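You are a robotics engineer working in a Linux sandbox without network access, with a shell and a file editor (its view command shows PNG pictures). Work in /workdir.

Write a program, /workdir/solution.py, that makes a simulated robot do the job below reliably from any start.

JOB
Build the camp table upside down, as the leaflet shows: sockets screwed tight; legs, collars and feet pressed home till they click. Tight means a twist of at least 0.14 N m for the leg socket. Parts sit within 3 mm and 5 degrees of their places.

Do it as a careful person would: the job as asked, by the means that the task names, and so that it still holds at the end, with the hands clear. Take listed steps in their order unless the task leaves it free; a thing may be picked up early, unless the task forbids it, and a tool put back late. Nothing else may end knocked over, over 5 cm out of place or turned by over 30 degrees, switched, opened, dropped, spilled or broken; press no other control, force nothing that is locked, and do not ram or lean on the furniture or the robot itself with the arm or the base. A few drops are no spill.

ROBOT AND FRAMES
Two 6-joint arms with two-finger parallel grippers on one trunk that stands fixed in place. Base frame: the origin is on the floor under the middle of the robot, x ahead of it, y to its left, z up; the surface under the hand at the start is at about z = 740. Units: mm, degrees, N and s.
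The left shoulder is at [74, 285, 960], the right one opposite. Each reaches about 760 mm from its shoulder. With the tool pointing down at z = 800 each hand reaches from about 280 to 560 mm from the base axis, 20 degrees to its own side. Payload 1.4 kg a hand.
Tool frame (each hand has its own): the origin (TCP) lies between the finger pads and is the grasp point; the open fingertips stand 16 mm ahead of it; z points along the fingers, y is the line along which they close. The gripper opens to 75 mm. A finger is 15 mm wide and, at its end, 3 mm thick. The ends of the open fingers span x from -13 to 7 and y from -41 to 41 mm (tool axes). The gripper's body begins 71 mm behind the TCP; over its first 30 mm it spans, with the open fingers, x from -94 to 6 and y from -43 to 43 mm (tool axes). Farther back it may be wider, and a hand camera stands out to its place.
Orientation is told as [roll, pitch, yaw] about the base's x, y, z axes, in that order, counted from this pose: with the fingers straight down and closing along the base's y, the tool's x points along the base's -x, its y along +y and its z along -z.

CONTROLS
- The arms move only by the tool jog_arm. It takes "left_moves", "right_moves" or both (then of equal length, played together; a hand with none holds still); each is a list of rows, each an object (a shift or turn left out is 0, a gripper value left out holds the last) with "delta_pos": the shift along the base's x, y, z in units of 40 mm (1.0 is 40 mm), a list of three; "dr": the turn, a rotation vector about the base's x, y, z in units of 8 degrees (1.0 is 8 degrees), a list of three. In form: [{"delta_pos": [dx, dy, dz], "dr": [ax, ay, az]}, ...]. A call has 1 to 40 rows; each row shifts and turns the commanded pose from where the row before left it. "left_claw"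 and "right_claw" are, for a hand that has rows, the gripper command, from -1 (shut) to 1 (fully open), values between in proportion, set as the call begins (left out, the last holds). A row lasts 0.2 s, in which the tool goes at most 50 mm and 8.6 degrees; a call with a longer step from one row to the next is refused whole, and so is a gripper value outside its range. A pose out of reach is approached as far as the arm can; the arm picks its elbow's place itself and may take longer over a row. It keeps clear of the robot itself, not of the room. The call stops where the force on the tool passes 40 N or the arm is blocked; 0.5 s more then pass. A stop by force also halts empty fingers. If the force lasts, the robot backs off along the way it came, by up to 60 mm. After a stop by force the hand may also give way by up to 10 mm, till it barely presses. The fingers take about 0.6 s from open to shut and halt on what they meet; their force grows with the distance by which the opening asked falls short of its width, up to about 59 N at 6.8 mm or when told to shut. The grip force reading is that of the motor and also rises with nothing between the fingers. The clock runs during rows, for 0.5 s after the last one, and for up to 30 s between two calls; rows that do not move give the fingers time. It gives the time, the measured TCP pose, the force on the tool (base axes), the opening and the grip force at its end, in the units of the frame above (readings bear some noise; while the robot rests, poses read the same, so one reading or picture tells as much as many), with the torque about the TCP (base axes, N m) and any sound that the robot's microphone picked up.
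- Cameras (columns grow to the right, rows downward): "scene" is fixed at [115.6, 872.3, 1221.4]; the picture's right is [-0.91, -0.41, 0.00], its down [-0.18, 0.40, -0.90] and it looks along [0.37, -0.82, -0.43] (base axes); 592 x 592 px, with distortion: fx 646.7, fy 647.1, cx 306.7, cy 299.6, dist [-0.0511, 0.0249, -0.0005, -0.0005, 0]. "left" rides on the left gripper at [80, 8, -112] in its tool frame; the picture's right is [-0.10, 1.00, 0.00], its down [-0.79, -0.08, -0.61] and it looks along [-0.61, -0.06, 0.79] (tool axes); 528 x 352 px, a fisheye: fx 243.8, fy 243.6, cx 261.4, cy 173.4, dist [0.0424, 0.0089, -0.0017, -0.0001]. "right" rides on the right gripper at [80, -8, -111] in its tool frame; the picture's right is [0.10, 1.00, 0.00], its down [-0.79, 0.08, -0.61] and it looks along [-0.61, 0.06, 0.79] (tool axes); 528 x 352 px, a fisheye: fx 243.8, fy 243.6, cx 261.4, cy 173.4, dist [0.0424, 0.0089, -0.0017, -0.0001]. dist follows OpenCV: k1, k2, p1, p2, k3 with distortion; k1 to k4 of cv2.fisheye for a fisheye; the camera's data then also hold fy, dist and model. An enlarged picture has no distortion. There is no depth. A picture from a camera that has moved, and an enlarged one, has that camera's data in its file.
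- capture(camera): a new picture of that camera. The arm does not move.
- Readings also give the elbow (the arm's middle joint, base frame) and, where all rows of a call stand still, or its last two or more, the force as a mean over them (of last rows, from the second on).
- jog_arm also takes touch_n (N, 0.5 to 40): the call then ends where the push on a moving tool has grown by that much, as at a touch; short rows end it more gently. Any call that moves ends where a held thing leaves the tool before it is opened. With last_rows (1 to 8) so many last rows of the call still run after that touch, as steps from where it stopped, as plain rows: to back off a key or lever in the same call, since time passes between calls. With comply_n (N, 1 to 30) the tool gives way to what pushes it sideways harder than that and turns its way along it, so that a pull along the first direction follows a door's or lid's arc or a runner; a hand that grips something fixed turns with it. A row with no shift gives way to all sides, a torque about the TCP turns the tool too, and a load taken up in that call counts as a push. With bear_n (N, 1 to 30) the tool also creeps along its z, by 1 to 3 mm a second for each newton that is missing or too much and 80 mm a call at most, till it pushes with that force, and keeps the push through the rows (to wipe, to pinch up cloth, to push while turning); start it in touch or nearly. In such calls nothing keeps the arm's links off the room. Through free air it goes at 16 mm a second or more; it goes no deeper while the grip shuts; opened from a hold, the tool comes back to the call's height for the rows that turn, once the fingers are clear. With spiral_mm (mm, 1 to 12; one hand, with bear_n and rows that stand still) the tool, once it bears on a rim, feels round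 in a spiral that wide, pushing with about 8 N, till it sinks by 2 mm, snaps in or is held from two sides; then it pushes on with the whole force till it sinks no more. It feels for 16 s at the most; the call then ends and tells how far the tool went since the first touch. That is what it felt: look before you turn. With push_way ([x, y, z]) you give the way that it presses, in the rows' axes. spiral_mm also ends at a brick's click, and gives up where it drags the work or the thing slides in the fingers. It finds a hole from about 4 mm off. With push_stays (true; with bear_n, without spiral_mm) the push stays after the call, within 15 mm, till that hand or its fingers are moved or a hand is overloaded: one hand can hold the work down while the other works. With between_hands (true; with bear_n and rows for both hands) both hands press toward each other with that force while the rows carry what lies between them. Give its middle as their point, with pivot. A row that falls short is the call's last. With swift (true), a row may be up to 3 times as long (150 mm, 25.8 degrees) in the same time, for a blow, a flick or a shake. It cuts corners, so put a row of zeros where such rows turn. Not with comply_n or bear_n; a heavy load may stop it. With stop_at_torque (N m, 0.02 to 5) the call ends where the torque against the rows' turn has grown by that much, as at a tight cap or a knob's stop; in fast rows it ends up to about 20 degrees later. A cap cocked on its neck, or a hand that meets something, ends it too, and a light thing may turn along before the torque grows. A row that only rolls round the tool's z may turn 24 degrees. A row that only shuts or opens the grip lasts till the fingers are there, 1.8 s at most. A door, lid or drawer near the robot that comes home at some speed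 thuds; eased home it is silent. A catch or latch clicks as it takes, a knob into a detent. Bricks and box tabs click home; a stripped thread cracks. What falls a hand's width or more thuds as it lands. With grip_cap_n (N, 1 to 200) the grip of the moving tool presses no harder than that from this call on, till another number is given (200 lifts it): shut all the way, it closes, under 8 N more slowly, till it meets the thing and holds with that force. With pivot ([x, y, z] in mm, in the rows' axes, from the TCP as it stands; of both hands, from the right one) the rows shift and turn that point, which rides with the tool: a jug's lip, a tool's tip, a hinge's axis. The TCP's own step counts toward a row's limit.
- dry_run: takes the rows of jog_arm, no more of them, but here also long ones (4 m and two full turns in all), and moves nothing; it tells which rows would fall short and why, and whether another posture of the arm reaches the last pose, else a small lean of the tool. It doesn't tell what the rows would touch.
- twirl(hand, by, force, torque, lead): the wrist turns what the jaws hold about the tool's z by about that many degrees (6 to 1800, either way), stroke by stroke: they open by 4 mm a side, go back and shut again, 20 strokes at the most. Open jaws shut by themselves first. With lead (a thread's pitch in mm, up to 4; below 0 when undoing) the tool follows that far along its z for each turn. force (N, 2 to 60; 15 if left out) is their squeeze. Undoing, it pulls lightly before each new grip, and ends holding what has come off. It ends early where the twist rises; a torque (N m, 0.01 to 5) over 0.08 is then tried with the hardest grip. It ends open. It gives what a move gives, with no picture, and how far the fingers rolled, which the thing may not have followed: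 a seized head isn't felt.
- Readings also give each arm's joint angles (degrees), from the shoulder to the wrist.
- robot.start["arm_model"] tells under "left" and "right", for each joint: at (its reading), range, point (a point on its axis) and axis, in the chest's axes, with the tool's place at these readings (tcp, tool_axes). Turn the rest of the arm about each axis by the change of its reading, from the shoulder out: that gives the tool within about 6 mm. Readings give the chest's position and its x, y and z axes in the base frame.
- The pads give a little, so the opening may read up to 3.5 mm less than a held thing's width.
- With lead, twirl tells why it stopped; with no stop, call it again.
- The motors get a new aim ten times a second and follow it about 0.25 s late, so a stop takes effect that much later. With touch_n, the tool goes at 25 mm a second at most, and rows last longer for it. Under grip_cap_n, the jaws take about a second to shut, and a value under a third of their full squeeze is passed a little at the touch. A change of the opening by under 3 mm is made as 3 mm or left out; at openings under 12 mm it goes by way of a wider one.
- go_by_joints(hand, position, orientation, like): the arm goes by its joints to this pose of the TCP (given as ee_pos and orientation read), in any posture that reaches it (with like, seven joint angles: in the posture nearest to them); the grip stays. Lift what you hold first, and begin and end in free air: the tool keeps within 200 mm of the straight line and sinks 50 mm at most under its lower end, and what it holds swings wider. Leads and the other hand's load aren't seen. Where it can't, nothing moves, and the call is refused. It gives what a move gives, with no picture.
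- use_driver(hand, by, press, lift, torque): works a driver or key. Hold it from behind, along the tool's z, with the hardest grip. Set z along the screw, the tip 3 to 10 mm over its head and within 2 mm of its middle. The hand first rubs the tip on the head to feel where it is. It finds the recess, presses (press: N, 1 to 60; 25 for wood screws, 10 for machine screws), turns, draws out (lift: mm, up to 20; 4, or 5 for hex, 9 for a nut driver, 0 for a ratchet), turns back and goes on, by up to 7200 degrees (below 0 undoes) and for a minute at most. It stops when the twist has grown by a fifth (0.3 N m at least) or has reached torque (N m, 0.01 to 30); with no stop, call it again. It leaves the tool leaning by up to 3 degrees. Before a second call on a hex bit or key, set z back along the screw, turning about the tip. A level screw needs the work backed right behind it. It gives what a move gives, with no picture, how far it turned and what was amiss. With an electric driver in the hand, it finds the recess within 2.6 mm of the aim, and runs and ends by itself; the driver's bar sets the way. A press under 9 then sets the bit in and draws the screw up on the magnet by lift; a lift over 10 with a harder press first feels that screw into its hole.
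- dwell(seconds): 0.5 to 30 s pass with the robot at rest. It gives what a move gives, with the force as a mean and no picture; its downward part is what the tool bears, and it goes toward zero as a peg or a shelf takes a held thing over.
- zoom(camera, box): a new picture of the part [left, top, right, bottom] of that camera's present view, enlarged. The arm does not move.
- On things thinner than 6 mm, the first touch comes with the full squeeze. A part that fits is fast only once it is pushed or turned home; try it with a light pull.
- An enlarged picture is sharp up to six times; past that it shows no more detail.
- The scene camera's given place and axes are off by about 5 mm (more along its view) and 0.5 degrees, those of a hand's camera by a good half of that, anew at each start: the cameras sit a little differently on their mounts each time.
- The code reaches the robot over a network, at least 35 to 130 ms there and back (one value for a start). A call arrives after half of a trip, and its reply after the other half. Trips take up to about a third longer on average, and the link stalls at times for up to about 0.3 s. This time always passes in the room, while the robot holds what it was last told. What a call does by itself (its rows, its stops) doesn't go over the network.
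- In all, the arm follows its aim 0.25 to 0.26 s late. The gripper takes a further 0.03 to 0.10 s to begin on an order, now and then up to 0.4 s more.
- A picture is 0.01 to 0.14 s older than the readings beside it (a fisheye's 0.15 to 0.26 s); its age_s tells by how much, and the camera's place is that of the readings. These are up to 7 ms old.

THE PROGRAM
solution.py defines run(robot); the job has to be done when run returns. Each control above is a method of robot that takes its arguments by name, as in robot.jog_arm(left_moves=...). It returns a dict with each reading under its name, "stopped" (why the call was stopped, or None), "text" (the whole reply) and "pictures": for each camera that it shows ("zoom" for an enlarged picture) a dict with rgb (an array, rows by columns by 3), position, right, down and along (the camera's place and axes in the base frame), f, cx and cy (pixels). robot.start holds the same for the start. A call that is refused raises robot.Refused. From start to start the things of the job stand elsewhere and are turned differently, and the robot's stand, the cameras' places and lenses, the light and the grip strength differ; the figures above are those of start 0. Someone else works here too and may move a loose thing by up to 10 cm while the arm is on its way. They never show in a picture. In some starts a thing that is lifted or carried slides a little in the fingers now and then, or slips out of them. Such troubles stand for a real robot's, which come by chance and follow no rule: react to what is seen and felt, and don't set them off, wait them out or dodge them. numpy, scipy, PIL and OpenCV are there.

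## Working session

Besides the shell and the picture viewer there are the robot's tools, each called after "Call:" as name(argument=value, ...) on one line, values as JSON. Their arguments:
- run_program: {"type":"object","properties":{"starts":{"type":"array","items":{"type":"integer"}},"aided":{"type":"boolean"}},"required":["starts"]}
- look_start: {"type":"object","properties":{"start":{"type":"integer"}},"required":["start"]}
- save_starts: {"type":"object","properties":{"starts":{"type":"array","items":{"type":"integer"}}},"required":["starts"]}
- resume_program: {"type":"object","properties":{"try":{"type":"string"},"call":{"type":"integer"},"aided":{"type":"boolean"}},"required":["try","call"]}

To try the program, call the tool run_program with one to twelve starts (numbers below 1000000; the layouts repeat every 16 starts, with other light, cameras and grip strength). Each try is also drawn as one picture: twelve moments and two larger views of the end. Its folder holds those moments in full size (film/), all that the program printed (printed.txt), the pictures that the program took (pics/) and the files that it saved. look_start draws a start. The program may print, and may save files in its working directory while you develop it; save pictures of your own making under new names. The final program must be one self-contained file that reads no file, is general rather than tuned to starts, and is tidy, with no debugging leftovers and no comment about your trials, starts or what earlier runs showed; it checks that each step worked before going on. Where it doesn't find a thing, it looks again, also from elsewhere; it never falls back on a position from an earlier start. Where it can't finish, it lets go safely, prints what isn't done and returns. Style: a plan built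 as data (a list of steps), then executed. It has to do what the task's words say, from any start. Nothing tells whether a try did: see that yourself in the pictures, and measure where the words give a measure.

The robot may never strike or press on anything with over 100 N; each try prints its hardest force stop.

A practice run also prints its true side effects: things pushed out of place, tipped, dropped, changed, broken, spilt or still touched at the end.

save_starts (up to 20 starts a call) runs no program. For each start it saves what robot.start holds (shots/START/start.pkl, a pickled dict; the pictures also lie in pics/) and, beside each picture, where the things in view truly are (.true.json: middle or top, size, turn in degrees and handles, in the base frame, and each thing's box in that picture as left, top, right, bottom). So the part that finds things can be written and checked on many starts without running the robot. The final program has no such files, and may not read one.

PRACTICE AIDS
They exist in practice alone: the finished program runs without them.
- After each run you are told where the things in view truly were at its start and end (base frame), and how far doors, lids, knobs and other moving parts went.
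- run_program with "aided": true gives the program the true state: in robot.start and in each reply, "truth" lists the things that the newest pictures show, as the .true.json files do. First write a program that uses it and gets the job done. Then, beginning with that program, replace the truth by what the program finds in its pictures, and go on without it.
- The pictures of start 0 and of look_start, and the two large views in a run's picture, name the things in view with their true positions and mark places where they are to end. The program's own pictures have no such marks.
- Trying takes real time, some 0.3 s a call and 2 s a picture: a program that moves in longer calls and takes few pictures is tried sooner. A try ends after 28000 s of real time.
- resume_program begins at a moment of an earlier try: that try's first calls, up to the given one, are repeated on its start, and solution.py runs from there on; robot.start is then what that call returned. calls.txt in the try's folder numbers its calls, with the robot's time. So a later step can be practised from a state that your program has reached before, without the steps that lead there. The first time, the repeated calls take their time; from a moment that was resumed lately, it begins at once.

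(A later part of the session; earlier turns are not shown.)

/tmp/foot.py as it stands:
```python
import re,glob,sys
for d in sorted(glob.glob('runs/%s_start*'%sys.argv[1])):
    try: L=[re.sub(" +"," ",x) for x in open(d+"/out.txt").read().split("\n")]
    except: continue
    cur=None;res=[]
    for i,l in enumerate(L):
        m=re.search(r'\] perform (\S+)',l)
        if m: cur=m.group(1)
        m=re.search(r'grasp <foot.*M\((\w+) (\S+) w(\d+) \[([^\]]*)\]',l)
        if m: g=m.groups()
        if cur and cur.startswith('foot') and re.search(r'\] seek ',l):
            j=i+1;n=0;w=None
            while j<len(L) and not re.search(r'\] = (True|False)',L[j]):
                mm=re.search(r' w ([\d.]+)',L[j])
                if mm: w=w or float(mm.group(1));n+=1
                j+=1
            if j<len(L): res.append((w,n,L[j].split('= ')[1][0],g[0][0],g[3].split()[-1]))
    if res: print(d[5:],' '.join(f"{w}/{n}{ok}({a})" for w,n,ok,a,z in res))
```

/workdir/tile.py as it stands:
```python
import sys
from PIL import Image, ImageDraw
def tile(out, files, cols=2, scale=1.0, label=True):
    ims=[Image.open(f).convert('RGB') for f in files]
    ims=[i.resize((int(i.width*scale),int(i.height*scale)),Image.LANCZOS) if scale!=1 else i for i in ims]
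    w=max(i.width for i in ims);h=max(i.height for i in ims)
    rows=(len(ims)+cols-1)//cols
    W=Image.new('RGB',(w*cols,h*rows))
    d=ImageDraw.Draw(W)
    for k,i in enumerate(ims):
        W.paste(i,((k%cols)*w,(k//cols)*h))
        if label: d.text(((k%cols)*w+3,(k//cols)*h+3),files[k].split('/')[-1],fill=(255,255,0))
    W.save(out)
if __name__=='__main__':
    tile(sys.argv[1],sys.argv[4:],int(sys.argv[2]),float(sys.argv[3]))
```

View /tmp/a.png

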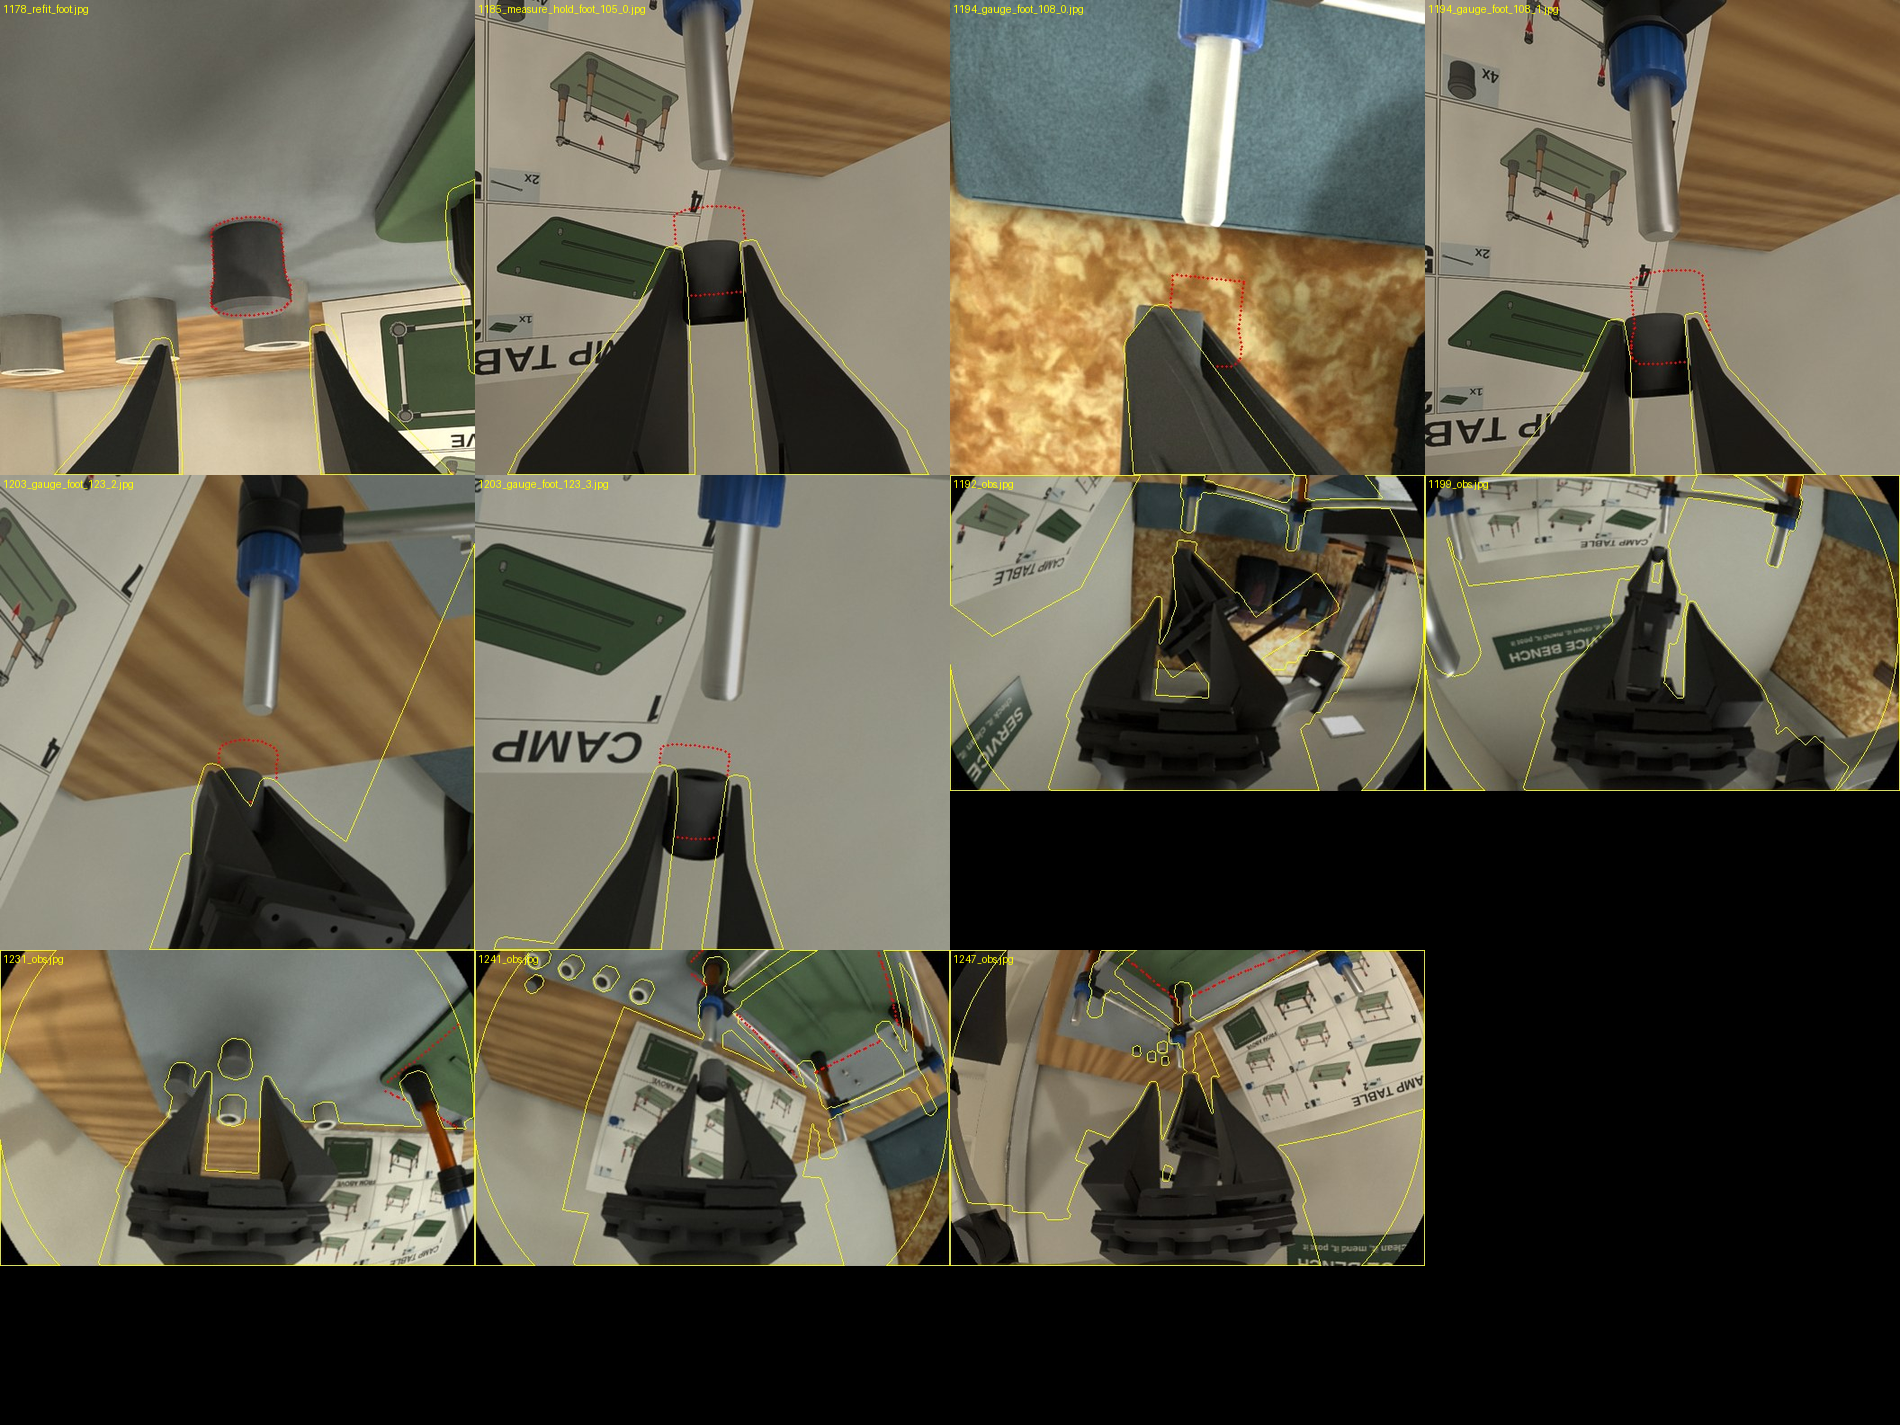

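```bash
cd /workdir && W=180 dev/o 031_start56 1135 1172 all | grep -v -E "identify|sd \[|ease|fit leg| = " | head -60; echo ....; W=180 dev/o 031_start56 1195 1405 | grep -v -E "identify|sd \[|ease|fit leg| = |CHECK|deliver|press foot|route|remeasure" | head -90
```

```text
[1135 1891] . press [537.9 -90.1 942.4] lag [ -4.7 11.3 0.2 -37.4 -15.8 -53.4] F [ 0.1 -0.8 9.9] Mz 0.02 w 21.4
[1136 1892] . press [536.9 -90.3 941.4] lag [ -5.8 14. 0.2 -46.9 -20.3 -64.6] F [-1.3 -1. 13.2] Mz 0.02 w 21.4
[1137 1892] . press [536.5 -91. 939.8] lag [ -6.9 16.6 0.3 -57.4 -24.5 -75.2] F [-1. -1.5 16.7] Mz 0.04 w 21.4 heard: snap
[1139 1895] . grip [539.4 -89. 943.6] lag [-0.6 0.8 0.2 -3.1 -2.1 -3.6] F [0.6 0.5 0.2] Mz -0.02 w 37.2
[1140 1897] CHECKPOINT cp18 pics 275 cpu 274
[1140 1897] perform foot/3
[1140 1897] press foot/3
[1140 1897] deliver foot/3
[1140 1897] route foot [ 677. -241.2 750.1] [M(right ga40+ w23 [-3.9 0. 27.6] S[ 410.5 -143.1 749.6]t0) M(left ga30+ w23 [-4.7 0. 26.5] S[429.1 201.4 919.6]t0)] 3s
[1140 1897] shift_aside <foot board None> M(right ga40+ w23 [-3.9 0. 27.6] S[ 410.5 -143.1 749.6]t0)
[1140 1897] grasp <foot board None> M(right ga40+ w23 [-3.9 0. 27.6] S[ 410.5 -143.1 749.6]t0)
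[1141 1901] . grip [ 516.5 -101.4 966.6] lag [ 0.5 -0.7 -0.2 2.4 1.6 4.1] F [ 0.8 0.5 -0.3] Mz -0.04 w 37.2
[1144 1907] obs ignored
[1144 1907] obs r True tool/top moved [-0. 0. 0. -0. 0. -0.] top [-11.4 486.8 57.2] board [ 0.3 500.6 52.4 749.6]
[1144 1907] remeasure right <foot board None>
[1145 1907] refit foot [ 678.3 -242.7 750.1] tilt 0.7 q0.86 v0.9 moved [ 0.1 0.1 0.4 1.3 -1.4 -0. ]
[1151 1915] . grip [ 672.1 -244.7 763.9] lag [ 0.4 -0.3 -0.2 2.1 0.2 2.4] F [-1.2 0.3 0.1] Mz 0.01 w 19.7
[1152 1918] place right <foot right None> S[ 410.5 -143.1 749.6]t0
[1152 1918] hover right <foot right None> S[ 410.5 -143.1 749.6]t0
[1154 1921] obs r True tool/top moved [-0. 0.1 -0.2 -0.3 -0.2 -0.3] top [-11.3 486.7 57.2] board [ 0.3 500.7 52.4 749.6]
[1154 1921] measure_hold right <foot right None>
[1155 1921] fit foot [ 406.4 -143.5 811.2] tilt 0.6 q0.35 n54 moved [ 0.2 -0.1 0. 0. 0.3 1.1]
[1158 1925] . settle [ 412.1 -143. 785.9] lag [-0.4 1.2 -0. -4.1 -2.1 -3. ] F [ 0.1 -0.4 7. ] Mz 0.0 w 19.0
[1159 1926] SETBACK something is in the right hand's way
[1159 1926] FAILED _perform2 foot/3 something is in the right hand's way
[1159 1926] recover
[1159 1926] free_hand right
[1161 1928] put_away right <foot right None>
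[1161 1928] place right <foot right None> S[ 384.8 -195.2 749.6]t0
[1161 1928] hover right <foot right None> S[ 384.8 -195.2 749.6]t0
[1163 1930] obs r True tool/top moved [ 0.1 0.1 0. -0.4 0.5 -0.1] top [-11.3 486.6 57.1] board [ 0.3 500.7 52.3 749.6]
[1163 1930] measure_hold right <foot right None>
[1164 1930] fit foot [ 379.9 -195.8 809. ] tilt 2.3 q0.30 n55 moved [ 0.8 -1.9 0. 0. 0.2 -1.1]
[1169 1936] SETBACK something is in the right hand's way
[1169 1936] FAILED g right something is in the right hand's way
[1169 1936] free_hand right
[1171 1939] put_away right <foot right None>
[1171 1939] place right <foot right None> S[ 385.1 -247.2 749.6]t0
[1171 1939] hover right <foot right None> S[ 385.1 -247.2 749.6]t0
....
[1195 1969] gauge right <foot right None> [<leg top 2>]
[1199 1973] fit foot [374.1 -57.4 948.5] tilt 1.6 q0.63 n118 moved [ 1.8 -0.1 0.1 -1.5 -0.1 1.3]
[1200 1975] seek [374.5 -56.6 961.3] [[374.7 -55.7 933.6]] 6 [[0. 0. ]
[1217 1993] gauge right <foot right None> [<leg top 2>]
[1221 1994] fit foot [375.5 -56.8 948.6] tilt 2.7 q0.44 n123 moved [-0.9 -2.4 0.1 1. -0.7 2.5]
[1224 1998] fit foot [374.8 -57. 949.5] tilt 1.4 q0.39 n151 moved [-0.5 -1.2 0. 0.1 -1. 3.3]
[1227 2005] fit foot [375.4 -56.8 948.9] tilt 1.7 q0.37 n201 moved [-0.8 -1.3 0. 0.5 -0.8 2.7]
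[1230 2008] fit foot [374.9 -57. 948.2] tilt 1.7 q0.32 n247 moved [-1.2 -1. 0.1 -0. -1.1 1.8]
[1234 2014] seek [375.2 -56.9 961.3] [[375.4 -56. 933.6]] 6 [[3. 0.]
[1251 2031] gauge right <foot right None> [<leg top 2>]
[1255 2033] fit foot [374.8 -54.2 948.9] tilt 1.0 q0.24 n139 moved [ 0.4 -0.5 0.1 -1.2 1.6 0.6]
[1258 2037] fit foot [377.4 -55.7 949.5] tilt 0.9 q0.34 n153 moved [-0.4 -0.5 -0. 1.3 0.1 1.2]
[1261 2042] fit foot [377.5 -55.8 949.8] tilt 1.8 q0.37 n177 moved [-0.8 -1.4 -0.1 1.3 -0. 1.4]
[1264 2045] fit foot [377.2 -56. 949.6] tilt 0.9 q0.35 n223 moved [-0.2 -0.6 -0. 1. -0.3 1.2]
[1266 2048] seek [374.9 -57.1 961.3] [[375.1 -56.2 933.6]] 6 [[3. 0.]
[1282 2064] SETBACK the foot didn't go on
[1282 2064] FAILED _perform2 foot/2 the foot didn't go on
[1282 2064] recover
[1282 2064] free_hand right
[1284 2067] put_away right <foot right None>
[1284 2067] place right <foot right None> S[ 385.1 -247.2 749.6]t0
[1288 2075] fit foot [ 384.7 -246.8 808.3] tilt 10.5 q0.72 n65 moved [ 1.8 -10.3 0.3 0.3 0.1 -1.9]
[1289 2077] lower [ 384.5 -247.9 779.2] -1
[1293 2082] perform foot/3
[1293 2082] grasp <foot board None> M(left ga50+ w23 [-7.3 0. 25.3] S[425.6 199.3 919.6]t0)
[1298 2094] refit foot [ 375. -246.4 760.9] tilt 0.2 q0.62 v1.0 moved [ 0.2 -0.1 0.7 -10.1 0.8 0. ]
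[1302 2101] place left <foot left None> S[425.6 199.3 919.6]t0
[1303 2104] SETBACK the left arm was stopped: stopped in row 8 (left hand): the held thing left the tool; the commanded pose is now the measured one
[1303 2104] FAILED _perform2 foot/3 the left arm was stopped: stopped in row 8 (left hand): the held thing left the tool; the commanded pose is now the measured one
[1303 2104] recover
[1303 2104] free_hand left
[1307 2109] confirm left <foot board None>
[1311 2112] refit foot [ 374.1 -247.9 761. ] tilt 0.3 q0.44 v1.0 moved [ 0.1 0. -0.4 -0.9 -1.6 0. ]
[1314 2115] refit foot [ 378.8 -256.5 761. ] tilt 0.7 q0.60 v1.0 moved [ 0.4 0.4 -0. 3.8 -10.2 0.1]
[1314 2115] survey {'socket': 4, 'leg': 4, 'long brace': 2, 'short brace': 2, 'collar': 4, 'foot': 4}
[1314 2115] perform foot/2
[1314 2115] grasp <foot board None> M(right ga20+ w23 [-3.2 0. 27.2] S[374.4 -55.2 919.5]t0)
[1319 2128] refit foot [ 377.5 -254.5 760.9] tilt 0.3 q0.53 v1.0 moved [-0.3 -0.3 1.9 -1.4 2. -0.1]
[1319 2128] confirm right <foot board None>
[1321 2128] refit foot [ 377.3 -254.8 760.8] tilt 0.1 q0.54 v1.0 moved [-0.5 -0.4 1.4 -1.6 1.6 -0.1]
[1324 2133] refit foot [ 377.4 -255. 760.9] tilt 0.7 q0.31 v1.0 moved [-0.1 0.1 0.9 -1.5 1.4 -0. ]
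[1327 2136] refit foot [ 375.5 -251.2 760.8] tilt 0.2 q0.36 v1.0 moved [-0.5 -0.1 0.7 -3.4 5.2 -0.1]
[1327 2136] SETBACK a foot isn't where it should be
[1327 2136] FAILED _perform2 foot/2 a foot isn't where it should be
[1327 2136] recover
[1327 2136] survey {'socket': 4, 'leg': 4, 'long brace': 2, 'short brace': 2, 'collar': 4, 'foot': 4}
[1337 2153] perform foot/3
[1337 2153] grasp <foot board None> M(right ga90+ w20.2 [-9.5 0. 1.9] S[425.3 199.2 919.4]t0)
[1341 2160] refit foot [ 378.4 -255.3 760.3] tilt 85.7 q0.80 v1.0 moved [-0.1 0.1 1. -0.4 -0.2 -0. ]
[1345 2168] place right <foot right None> S[425.3 199.2 919.4]t0
[1348 2174] fit foot [414.8 200.2 952.4] tilt 0.5 q0.83 n41 moved [ 0. 0.6 0. -0.2 0. 0.9]
[1351 2179] gauge right <foot right None> [<leg top 3>]
[1355 2181] fit foot [424.6 199.2 943.8] tilt 0.5 q0.89 n46 moved [ 0. 0.4 -0. -1.4 0.4 -1.8]
[1358 2185] fit foot [424.8 199.2 943.9] tilt 0.5 q0.87 n47 moved [ 0. 0.5 -0. -1.2 0.5 -1.6]
[1361 2189] fit foot [423.4 198.9 943. ] tilt 0.5 q0.88 n101 moved [-0.2 -0.3 -0.1 -2.6 0.2 -2.4]
[1363 2192] seek [418.4 199.2 936.8] [[425.4 199.2 933.3]] 6 [[ 0.1 -0. ]
[1367 2196] lower [418.4 199.2 922.8] -1
[1371 2201] press [418.4 199.2 922.8] 14.00
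[1379 2210] perform foot/2
[1379 2210] grasp <foot board None> M(right ga30+ w23 [-4.7 0. 26.5] S[374.7 -55.8 919.3]t0)
[1384 2223] refit foot [ 575.1 -339.5 760.9] tilt 1.1 q0.99 v1.0 moved [ 0.2 -0.4 -0. 1.3 -1.6 0.1]
[1388 2230] place right <foot right None> S[374.7 -55.8 919.3]t0
[1389 2233] SETBACK the right arm was stopped: stopped in row 7 (right hand): the held thing left the tool; the commanded pose is now the measured one
[1389 2233] FAILED _perform2 foot/2 the right arm was stopped: stopped in row 7 (right hand): the held thing left the tool; the commanded pose is now the measured one
[1389 2233] recover
[1389 2233] free_hand right
[1393 2238] confirm right <foot board None>
[1395 2238] refit foot [ 585. -341.4 760.9] tilt 1.2 q0.14 v1.0 moved [ 0. -0.1 -0.4 9.9 -2. 0. ]
[1398 2241] refit foot [ 575.9 -339.4 760.9] tilt 1.1 q0.08 v1.0 moved [ 0. 0. -0. 0.8 0. -0. ]
[1401 2247] refit foot [ 581.7 -354. 760.9] tilt 1.1 q0.13 v1.0 moved [ -0. 0. -0.7 6.5 -14.6 -0. ]
[1401 2247] SETBACK a foot isn't where it should be
[1401 2247] FAILED g right a foot isn't where it should be
[1401 2247] survey {'socket': 4, 'leg': 4, 'long brace': 2, 'short brace': 2, 'collar': 4, 'foot': 4}
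```

```bash
cd /workdir && D=runs/031_start56/dbg; python tile.py /tmp/a.png 4 0.8 $D/1145_refit* $D/1155_meas* $D/1164_meas* $D/117?_meas* $D/119?_meas* $D/1199_gauge* $D/1221_gauge* $D/1255_gauge* $D/1288_meas*; W=180 dev/o 031_start56 1171 1218 all | grep -v -E "identify|sd \[|ease|fit leg| = " | head -60
```

```text
[1171 1939] put_away right <foot right None>
[1171 1939] place right <foot right None> S[ 385.1 -247.2 749.6]t0
[1171 1939] hover right <foot right None> S[ 385.1 -247.2 749.6]t0
[1173 1940] obs r True tool/top moved [0. 0. 0. 0. 0.1 0.1] top [-11.3 486.5 57.1] board [ 0.3 500.7 52.3 749.6]
[1173 1940] measure_hold right <foot right None>
[1174 1940] fit foot [ 380.6 -248.2 806.7] tilt 4.3 q0.65 n52 moved [-0.7 4.1 -0. 0.6 0.2 -4.4]
[1175 1942] lower [ 379.9 -248.6 781.6] -1
[1180 1948] . grip [ 390. -247.5 783.3] lag [-0.3 0.4 -0.1 -1.5 -0.4 -1.9] F [ 1. -0.2 -0.5] Mz -0.02 w 37.0
[1181 1950] CHECKPOINT cp19 pics 283 cpu 281
[1181 1950] perform foot/2
[1181 1950] press foot/2
[1181 1950] deliver foot/2
[1181 1950] route foot [ 385.1 -247.2 760.9] [M(right ga20+ w23 [-3.2 0. 27.2] S[377.6 -53.7 919.6]t0)] 1s
[1181 1950] grasp <foot board None> M(right ga20+ w23 [-3.2 0. 27.2] S[377.6 -53.7 919.6]t0)
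[1182 1952] . grip [ 364.8 -252.5 808.1] lag [ 0.3 -0.2 -0.1 0.4 0.6 0.8] F [-0.1 0.4 -1.3] Mz 0.0 w 37.0
[1184 1954] obs r True tool/top moved [-0. -0.1 0. 3.1 2.4 0.2] top [-11.3 482.9 55.5] board [ 0.3 500.7 52.3 749.6]
[1184 1954] remeasure right <foot board None>
[1185 1954] refit foot [ 393.7 -246.4 761. ] tilt 0.4 q0.61 v1.0 moved [-0.1 -0.4 0.1 8.6 0.8 0.1]
[1188 1960] . grip [ 393.9 -248.3 776.9] lag [ 0. 0.4 0. -2.6 0.2 0.1] F [ 0.7 -0.4 0.4] Mz 0.01 w 19.4
[1189 1961] place right <foot right None> S[377.6 -53.7 919.6]t0
[1189 1961] hover right <foot right None> S[377.6 -53.7 919.6]t0
[1191 1965] obs r True tool/top moved [ 0.1 0.1 0.2 -0.9 0.8 0.2] top [-11.5 483.8 54.7] board [ 0.3 500.8 52.3 749.6]
[1191 1965] measure_hold right <foot right None>
[1192 1965] fit foot [369.3 -54.3 972.8] tilt 6.5 q0.71 n67 moved [ 4.1 -5. -0. -0.2 0.4 -1.7]
[1194 1968] . grip [373.7 -58.9 976.1] lag [ 0. 0. 0. -0.1 0. -0.1] F [-1.3 -1. -0.9] Mz 0.0 w 19.4
[1195 1969] . grip [373.7 -58.9 976.1] lag [ 0. 0. 0. -0.1 0. -0.1] F [-1. -0.5 -1.4] Mz 0.01 w 19.4
[1195 1969] gauge right <foot right None> [<leg top 2>]
[1197 1973] obs l True tool/top moved [-0.2 -0. 0.2 0.2 -0.1 0.3] top [-11.5 483.9 54.8] board [ 0.3 500.7 52.3 749.6]
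[1199 1973] fit foot [374.1 -57.4 948.5] tilt 1.6 q0.63 n118 moved [ 1.8 -0.1 0.1 -1.5 -0.1 1.3]
[1200 1975] seek [374.5 -56.6 961.3] [[374.7 -55.7 933.6]] 6 [[0. 0. ]
[1201 1976] . seek [376.3 -56. 960.8] lag [-0.2 0.4 0.1 -1.8 -0.6 -2.9] F [0.6 0.6 2.2] Mz 0.02 w 19.4
[1202 1977] . seek [375.5 -54.6 960.4] lag [-0.5 0.9 -0.2 -2.3 -2.4 -3.3] F [2.6 2.9 3.3] Mz -0.03 w 19.4
[1203 1978] . seek [376.2 -55.5 960.3] lag [-0.7 1.2 0.1 -3.7 -2.9 -4.1] F [-0.5 -0.1 -0.7] Mz 0.01 w 19.4
[1204 1979] . seek [376.3 -55.9 960.1] lag [-1.1 1.4 0.1 -5. -3.2 -4.8] F [0.7 0.6 1.9] Mz 0.0 w 19.4
[1205 1980] . seek [375.9 -54.6 959.3] lag [-1.1 1.9 -0.1 -6.1 -5. -4.8] F [-2.4 -2.4 1.3] Mz 0.03 w 19.4
[1206 1981] . seek [377.3 -55.4 959.3] lag [-1.2 1.8 -0.1 -6.7 -4.3 -4.8] F [-0.5 0.1 0.4] Mz 0.0 w 19.4
[1207 1982] . seek [376.4 -54.4 959.6] lag [-1.3 1.7 -0.2 -6.8 -4.6 -5.1] F [2. 1.1 2.1] Mz 0.0 w 19.4
[1208 1983] . seek [377.5 -55.9 959.3] lag [-1.4 1.9 0. -7.3 -4.7 -4.7] F [-2.6 -1.1 0.2] Mz -0.03 w 19.4
[1209 1984] . seek [376.4 -54.3 959.4] lag [-1.2 1.8 -0.2 -5.7 -4.1 -4.9] F [ 0.2 -0.5 1. ] Mz 0.01 w 19.4
[1210 1985] . seek [376.2 -55.1 959.5] lag [-1.5 2.1 0.2 -7.4 -5.1 -4.9] F [1.8 0.5 2.4] Mz -0.05 w 19.4
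[1211 1986] . seek [377.4 -55.5 959.6] lag [-1.3 1.9 0.2 -5.7 -4.5 -5. ] F [-0.6 -0.6 0.5] Mz 0.0 w 19.4
[1212 1987] . seek [375.9 -54.5 959.4] lag [-1.3 2.1 0.2 -7. -3.5 -4.8] F [-1.2 -1.3 -0.4] Mz 0.02 w 19.4
[1213 1988] . seek [377.1 -55.9 959.4] lag [-1.5 2. 0.1 -7. -5.9 -4.8] F [ 1.2 -0.1 0.6] Mz -0.03 w 19.4
[1216 1991] . grip [374.3 -56.9 973.7] lag [ 0. 0. 0. 0. -0.1 0. ] F [-1.6 0.1 -0.5] Mz 0.01 w 19.4
[1217 1993] . grip [374.3 -56.9 973.8] lag [ 0. 0. 0. 0. -0.1 -0.1] F [ 0. -0.5 -0.6] Mz 0.01 w 19.4
[1217 1993] gauge right <foot right None> [<leg top 2>]
```

View /tmp/a.png

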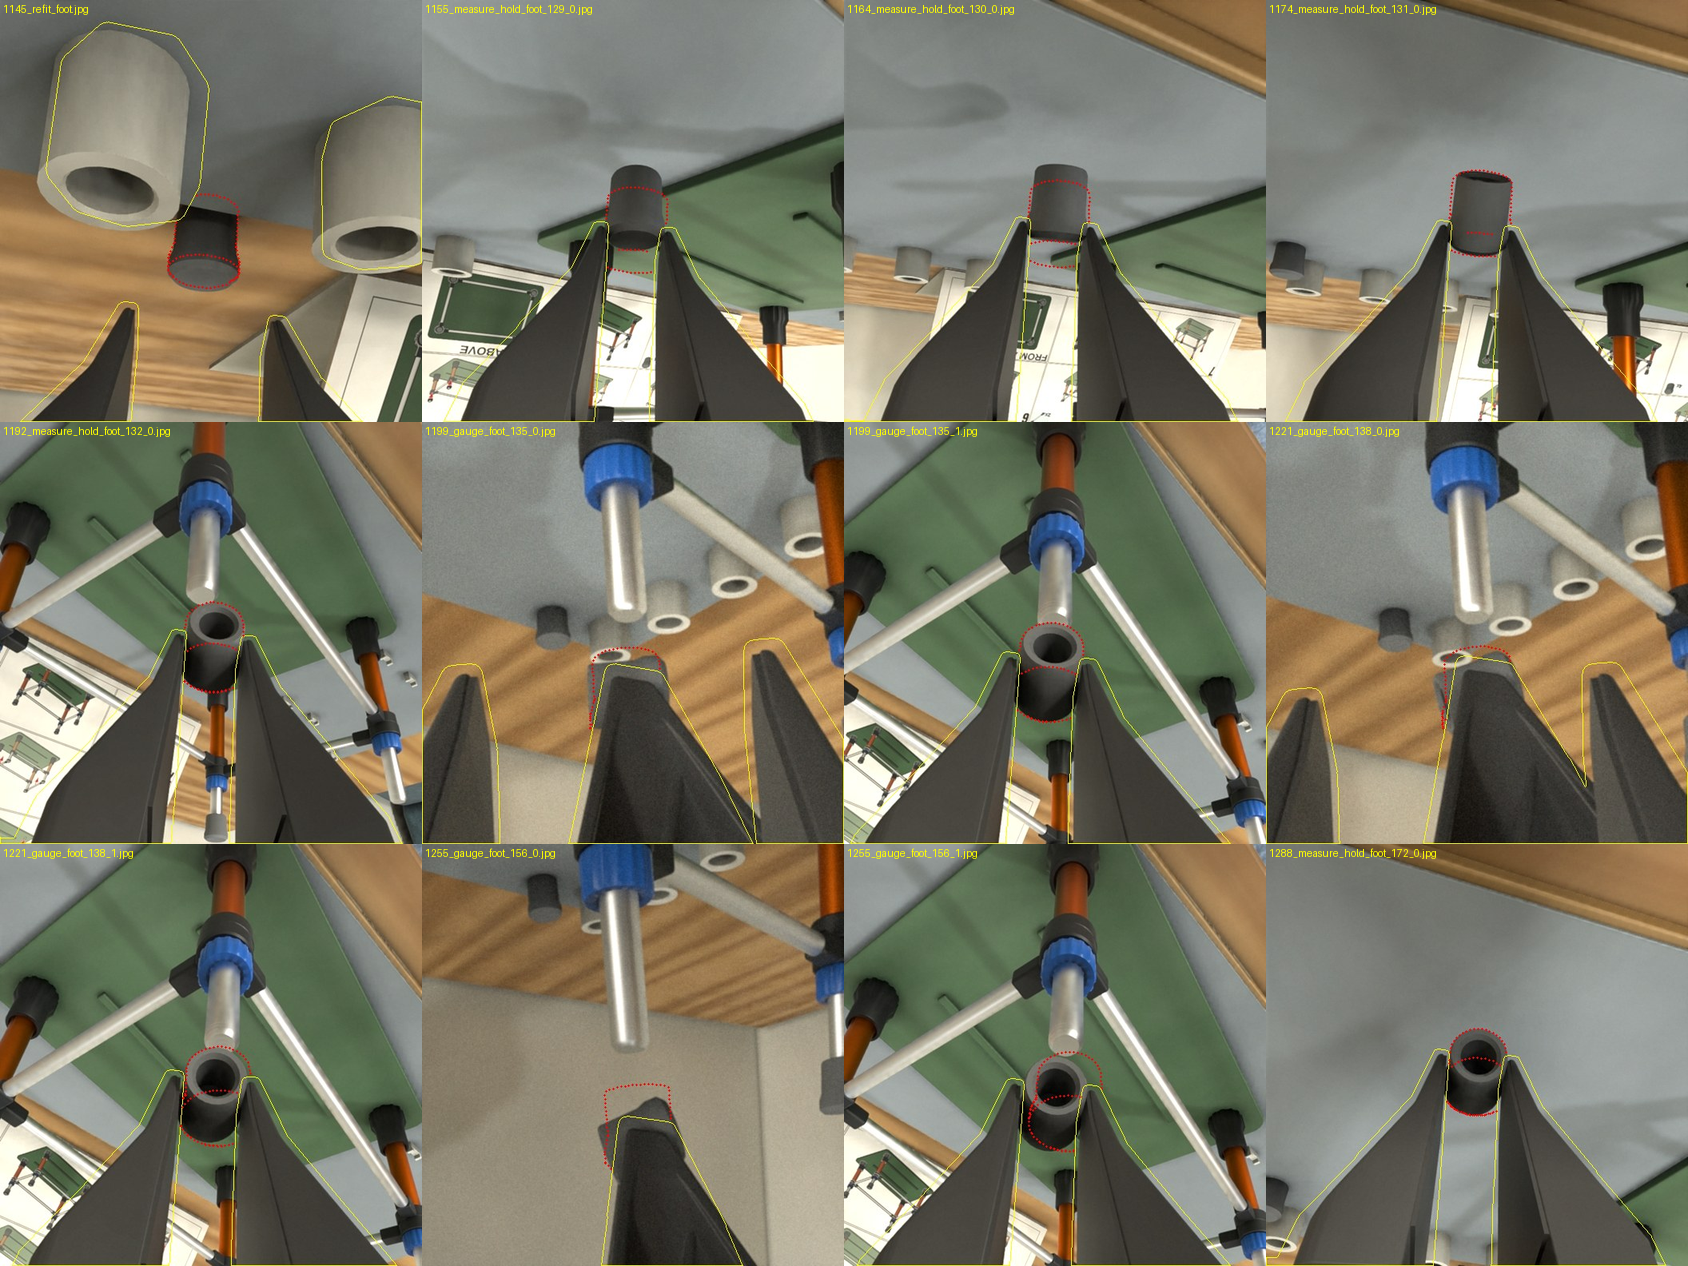

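```bash
cd /workdir && cat build.py; ls dev/x*.py; tail -30 $(ls -t dev/x*.py | head -1); python /tmp/foot.py 031
```

```text
"""build.py | build.py dev [run/cp.pkl [until]] [x=dev/file.py]"""
import glob,sys
s=''.join(open(f).read().rstrip('\n')+'\n\n\n' for f in sorted(glob.glob('/workdir/src/[a-z]_*.py'))).rstrip('\n')+'\n'
x=[a[2:] for a in sys.argv if a.startswith('x=')];A=[a for a in sys.argv if not a.startswith('x=')]
if len(A)>1:
    res=A[2] if len(A)>2 else None;until=int(A[3]) if len(A)>3 else None
    s+=open('/workdir/dev/tail.py').read()+f"RESUME={res and '/workdir/runs/'+res!r};UNTIL={until}\n"
    for f in x: s+=open(f).read()
    if res: print([l for l in open('/workdir/runs/'+res.split('/')[0]+'/out.txt') if 'CHECKPOINT '+res.split('/')[1][:-4]+' ' in l])
compile(s,'s','exec');open('/workdir/solution.py','w').write(s)
dev/x1.py
dev/x2.py
dev/x3.py
dev/x4.py
dev/x5.py
dev/xp.py

_call=Link.call
def _call2(self,control,**a):
    o=_call(self,control,**a)
    if _G.get('verbose'):
        h=_G['verbose'];_log('   w',control,[k for k in a if 'moves' in k],self.reply[h+'_grip_width'],self.reply[h+'_finger_force'],read_pose(self.reply,h)[:3,3])
    return o
Link.call=_call2
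def _run(r):
    b=Builder(r);b.get_bearings();b.survey(['foot']);W=b.world
    legs=[p for p in W.parts if p.kind=='leg']
    caps=[(5,20,10,3),(8,4,14,20)][os.getcwd()[-1] in '13579']
    for cap,leg,foot in zip(caps,legs,W.loose('foot')):
        def one():
            SHAPES['foot'].squeeze=cap;leg.slot=None
            F=W.frame(leg)@shift(z=146)
            goals=[Stance(W,foot,F,supports=[leg],force=16)]
            moves=route(W,foot,goals)
            if len(moves)!=1: raise Setback('no direct route')
            _G['verbose']=moves[0].hand;_log('CAP',cap)
            arm,seat=b.carry_out(foot,moves[0])
            arm.grip(0,30)
            done=arm.press(seat);_log('DONE',done)
            b.release(arm,foot,F);foot.slot=9
        if not b.attempt(one):
            _G['verbose']=None;b.recover()
        _G['verbose']=None
031_start56 22.1/4T(l) 19.2/4T(r) 19.4/13F(r) 19.4/13F(r) 19.4/13F(r) 20.9/4T(r) 20.9/7T(r)
031_start57 19.8/8T(l) 22.2/8T(l) 21.9/9T(r) 21.9/5T(r)
031_start58 22.0/5T(l) 21.8/6T(r) 22.0/4T(r) 21.8/5T(r)
031_start59 21.4/2T(l) 19.5/13F(r) 19.7/13F(r) 19.7/13F(r) 20.6/5T(r) 22.1/4T(r) 21.8/5T(r)
031_start62 21.9/6T(l) 21.8/4T(r) 19.7/8T(r) 21.6/6T(r)
031_start63 21.9/6T(l) 22.1/6T(l) 20.5/4T(r) 21.6/5T(r)
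031_start64 21.6/5T(l) 19.4/5T(r) 21.6/5T(r) 22.0/5T(r)
031_start66 21.6/4T(l) 19.4/7T(r) 21.6/4T(r) 21.6/3T(r)
```

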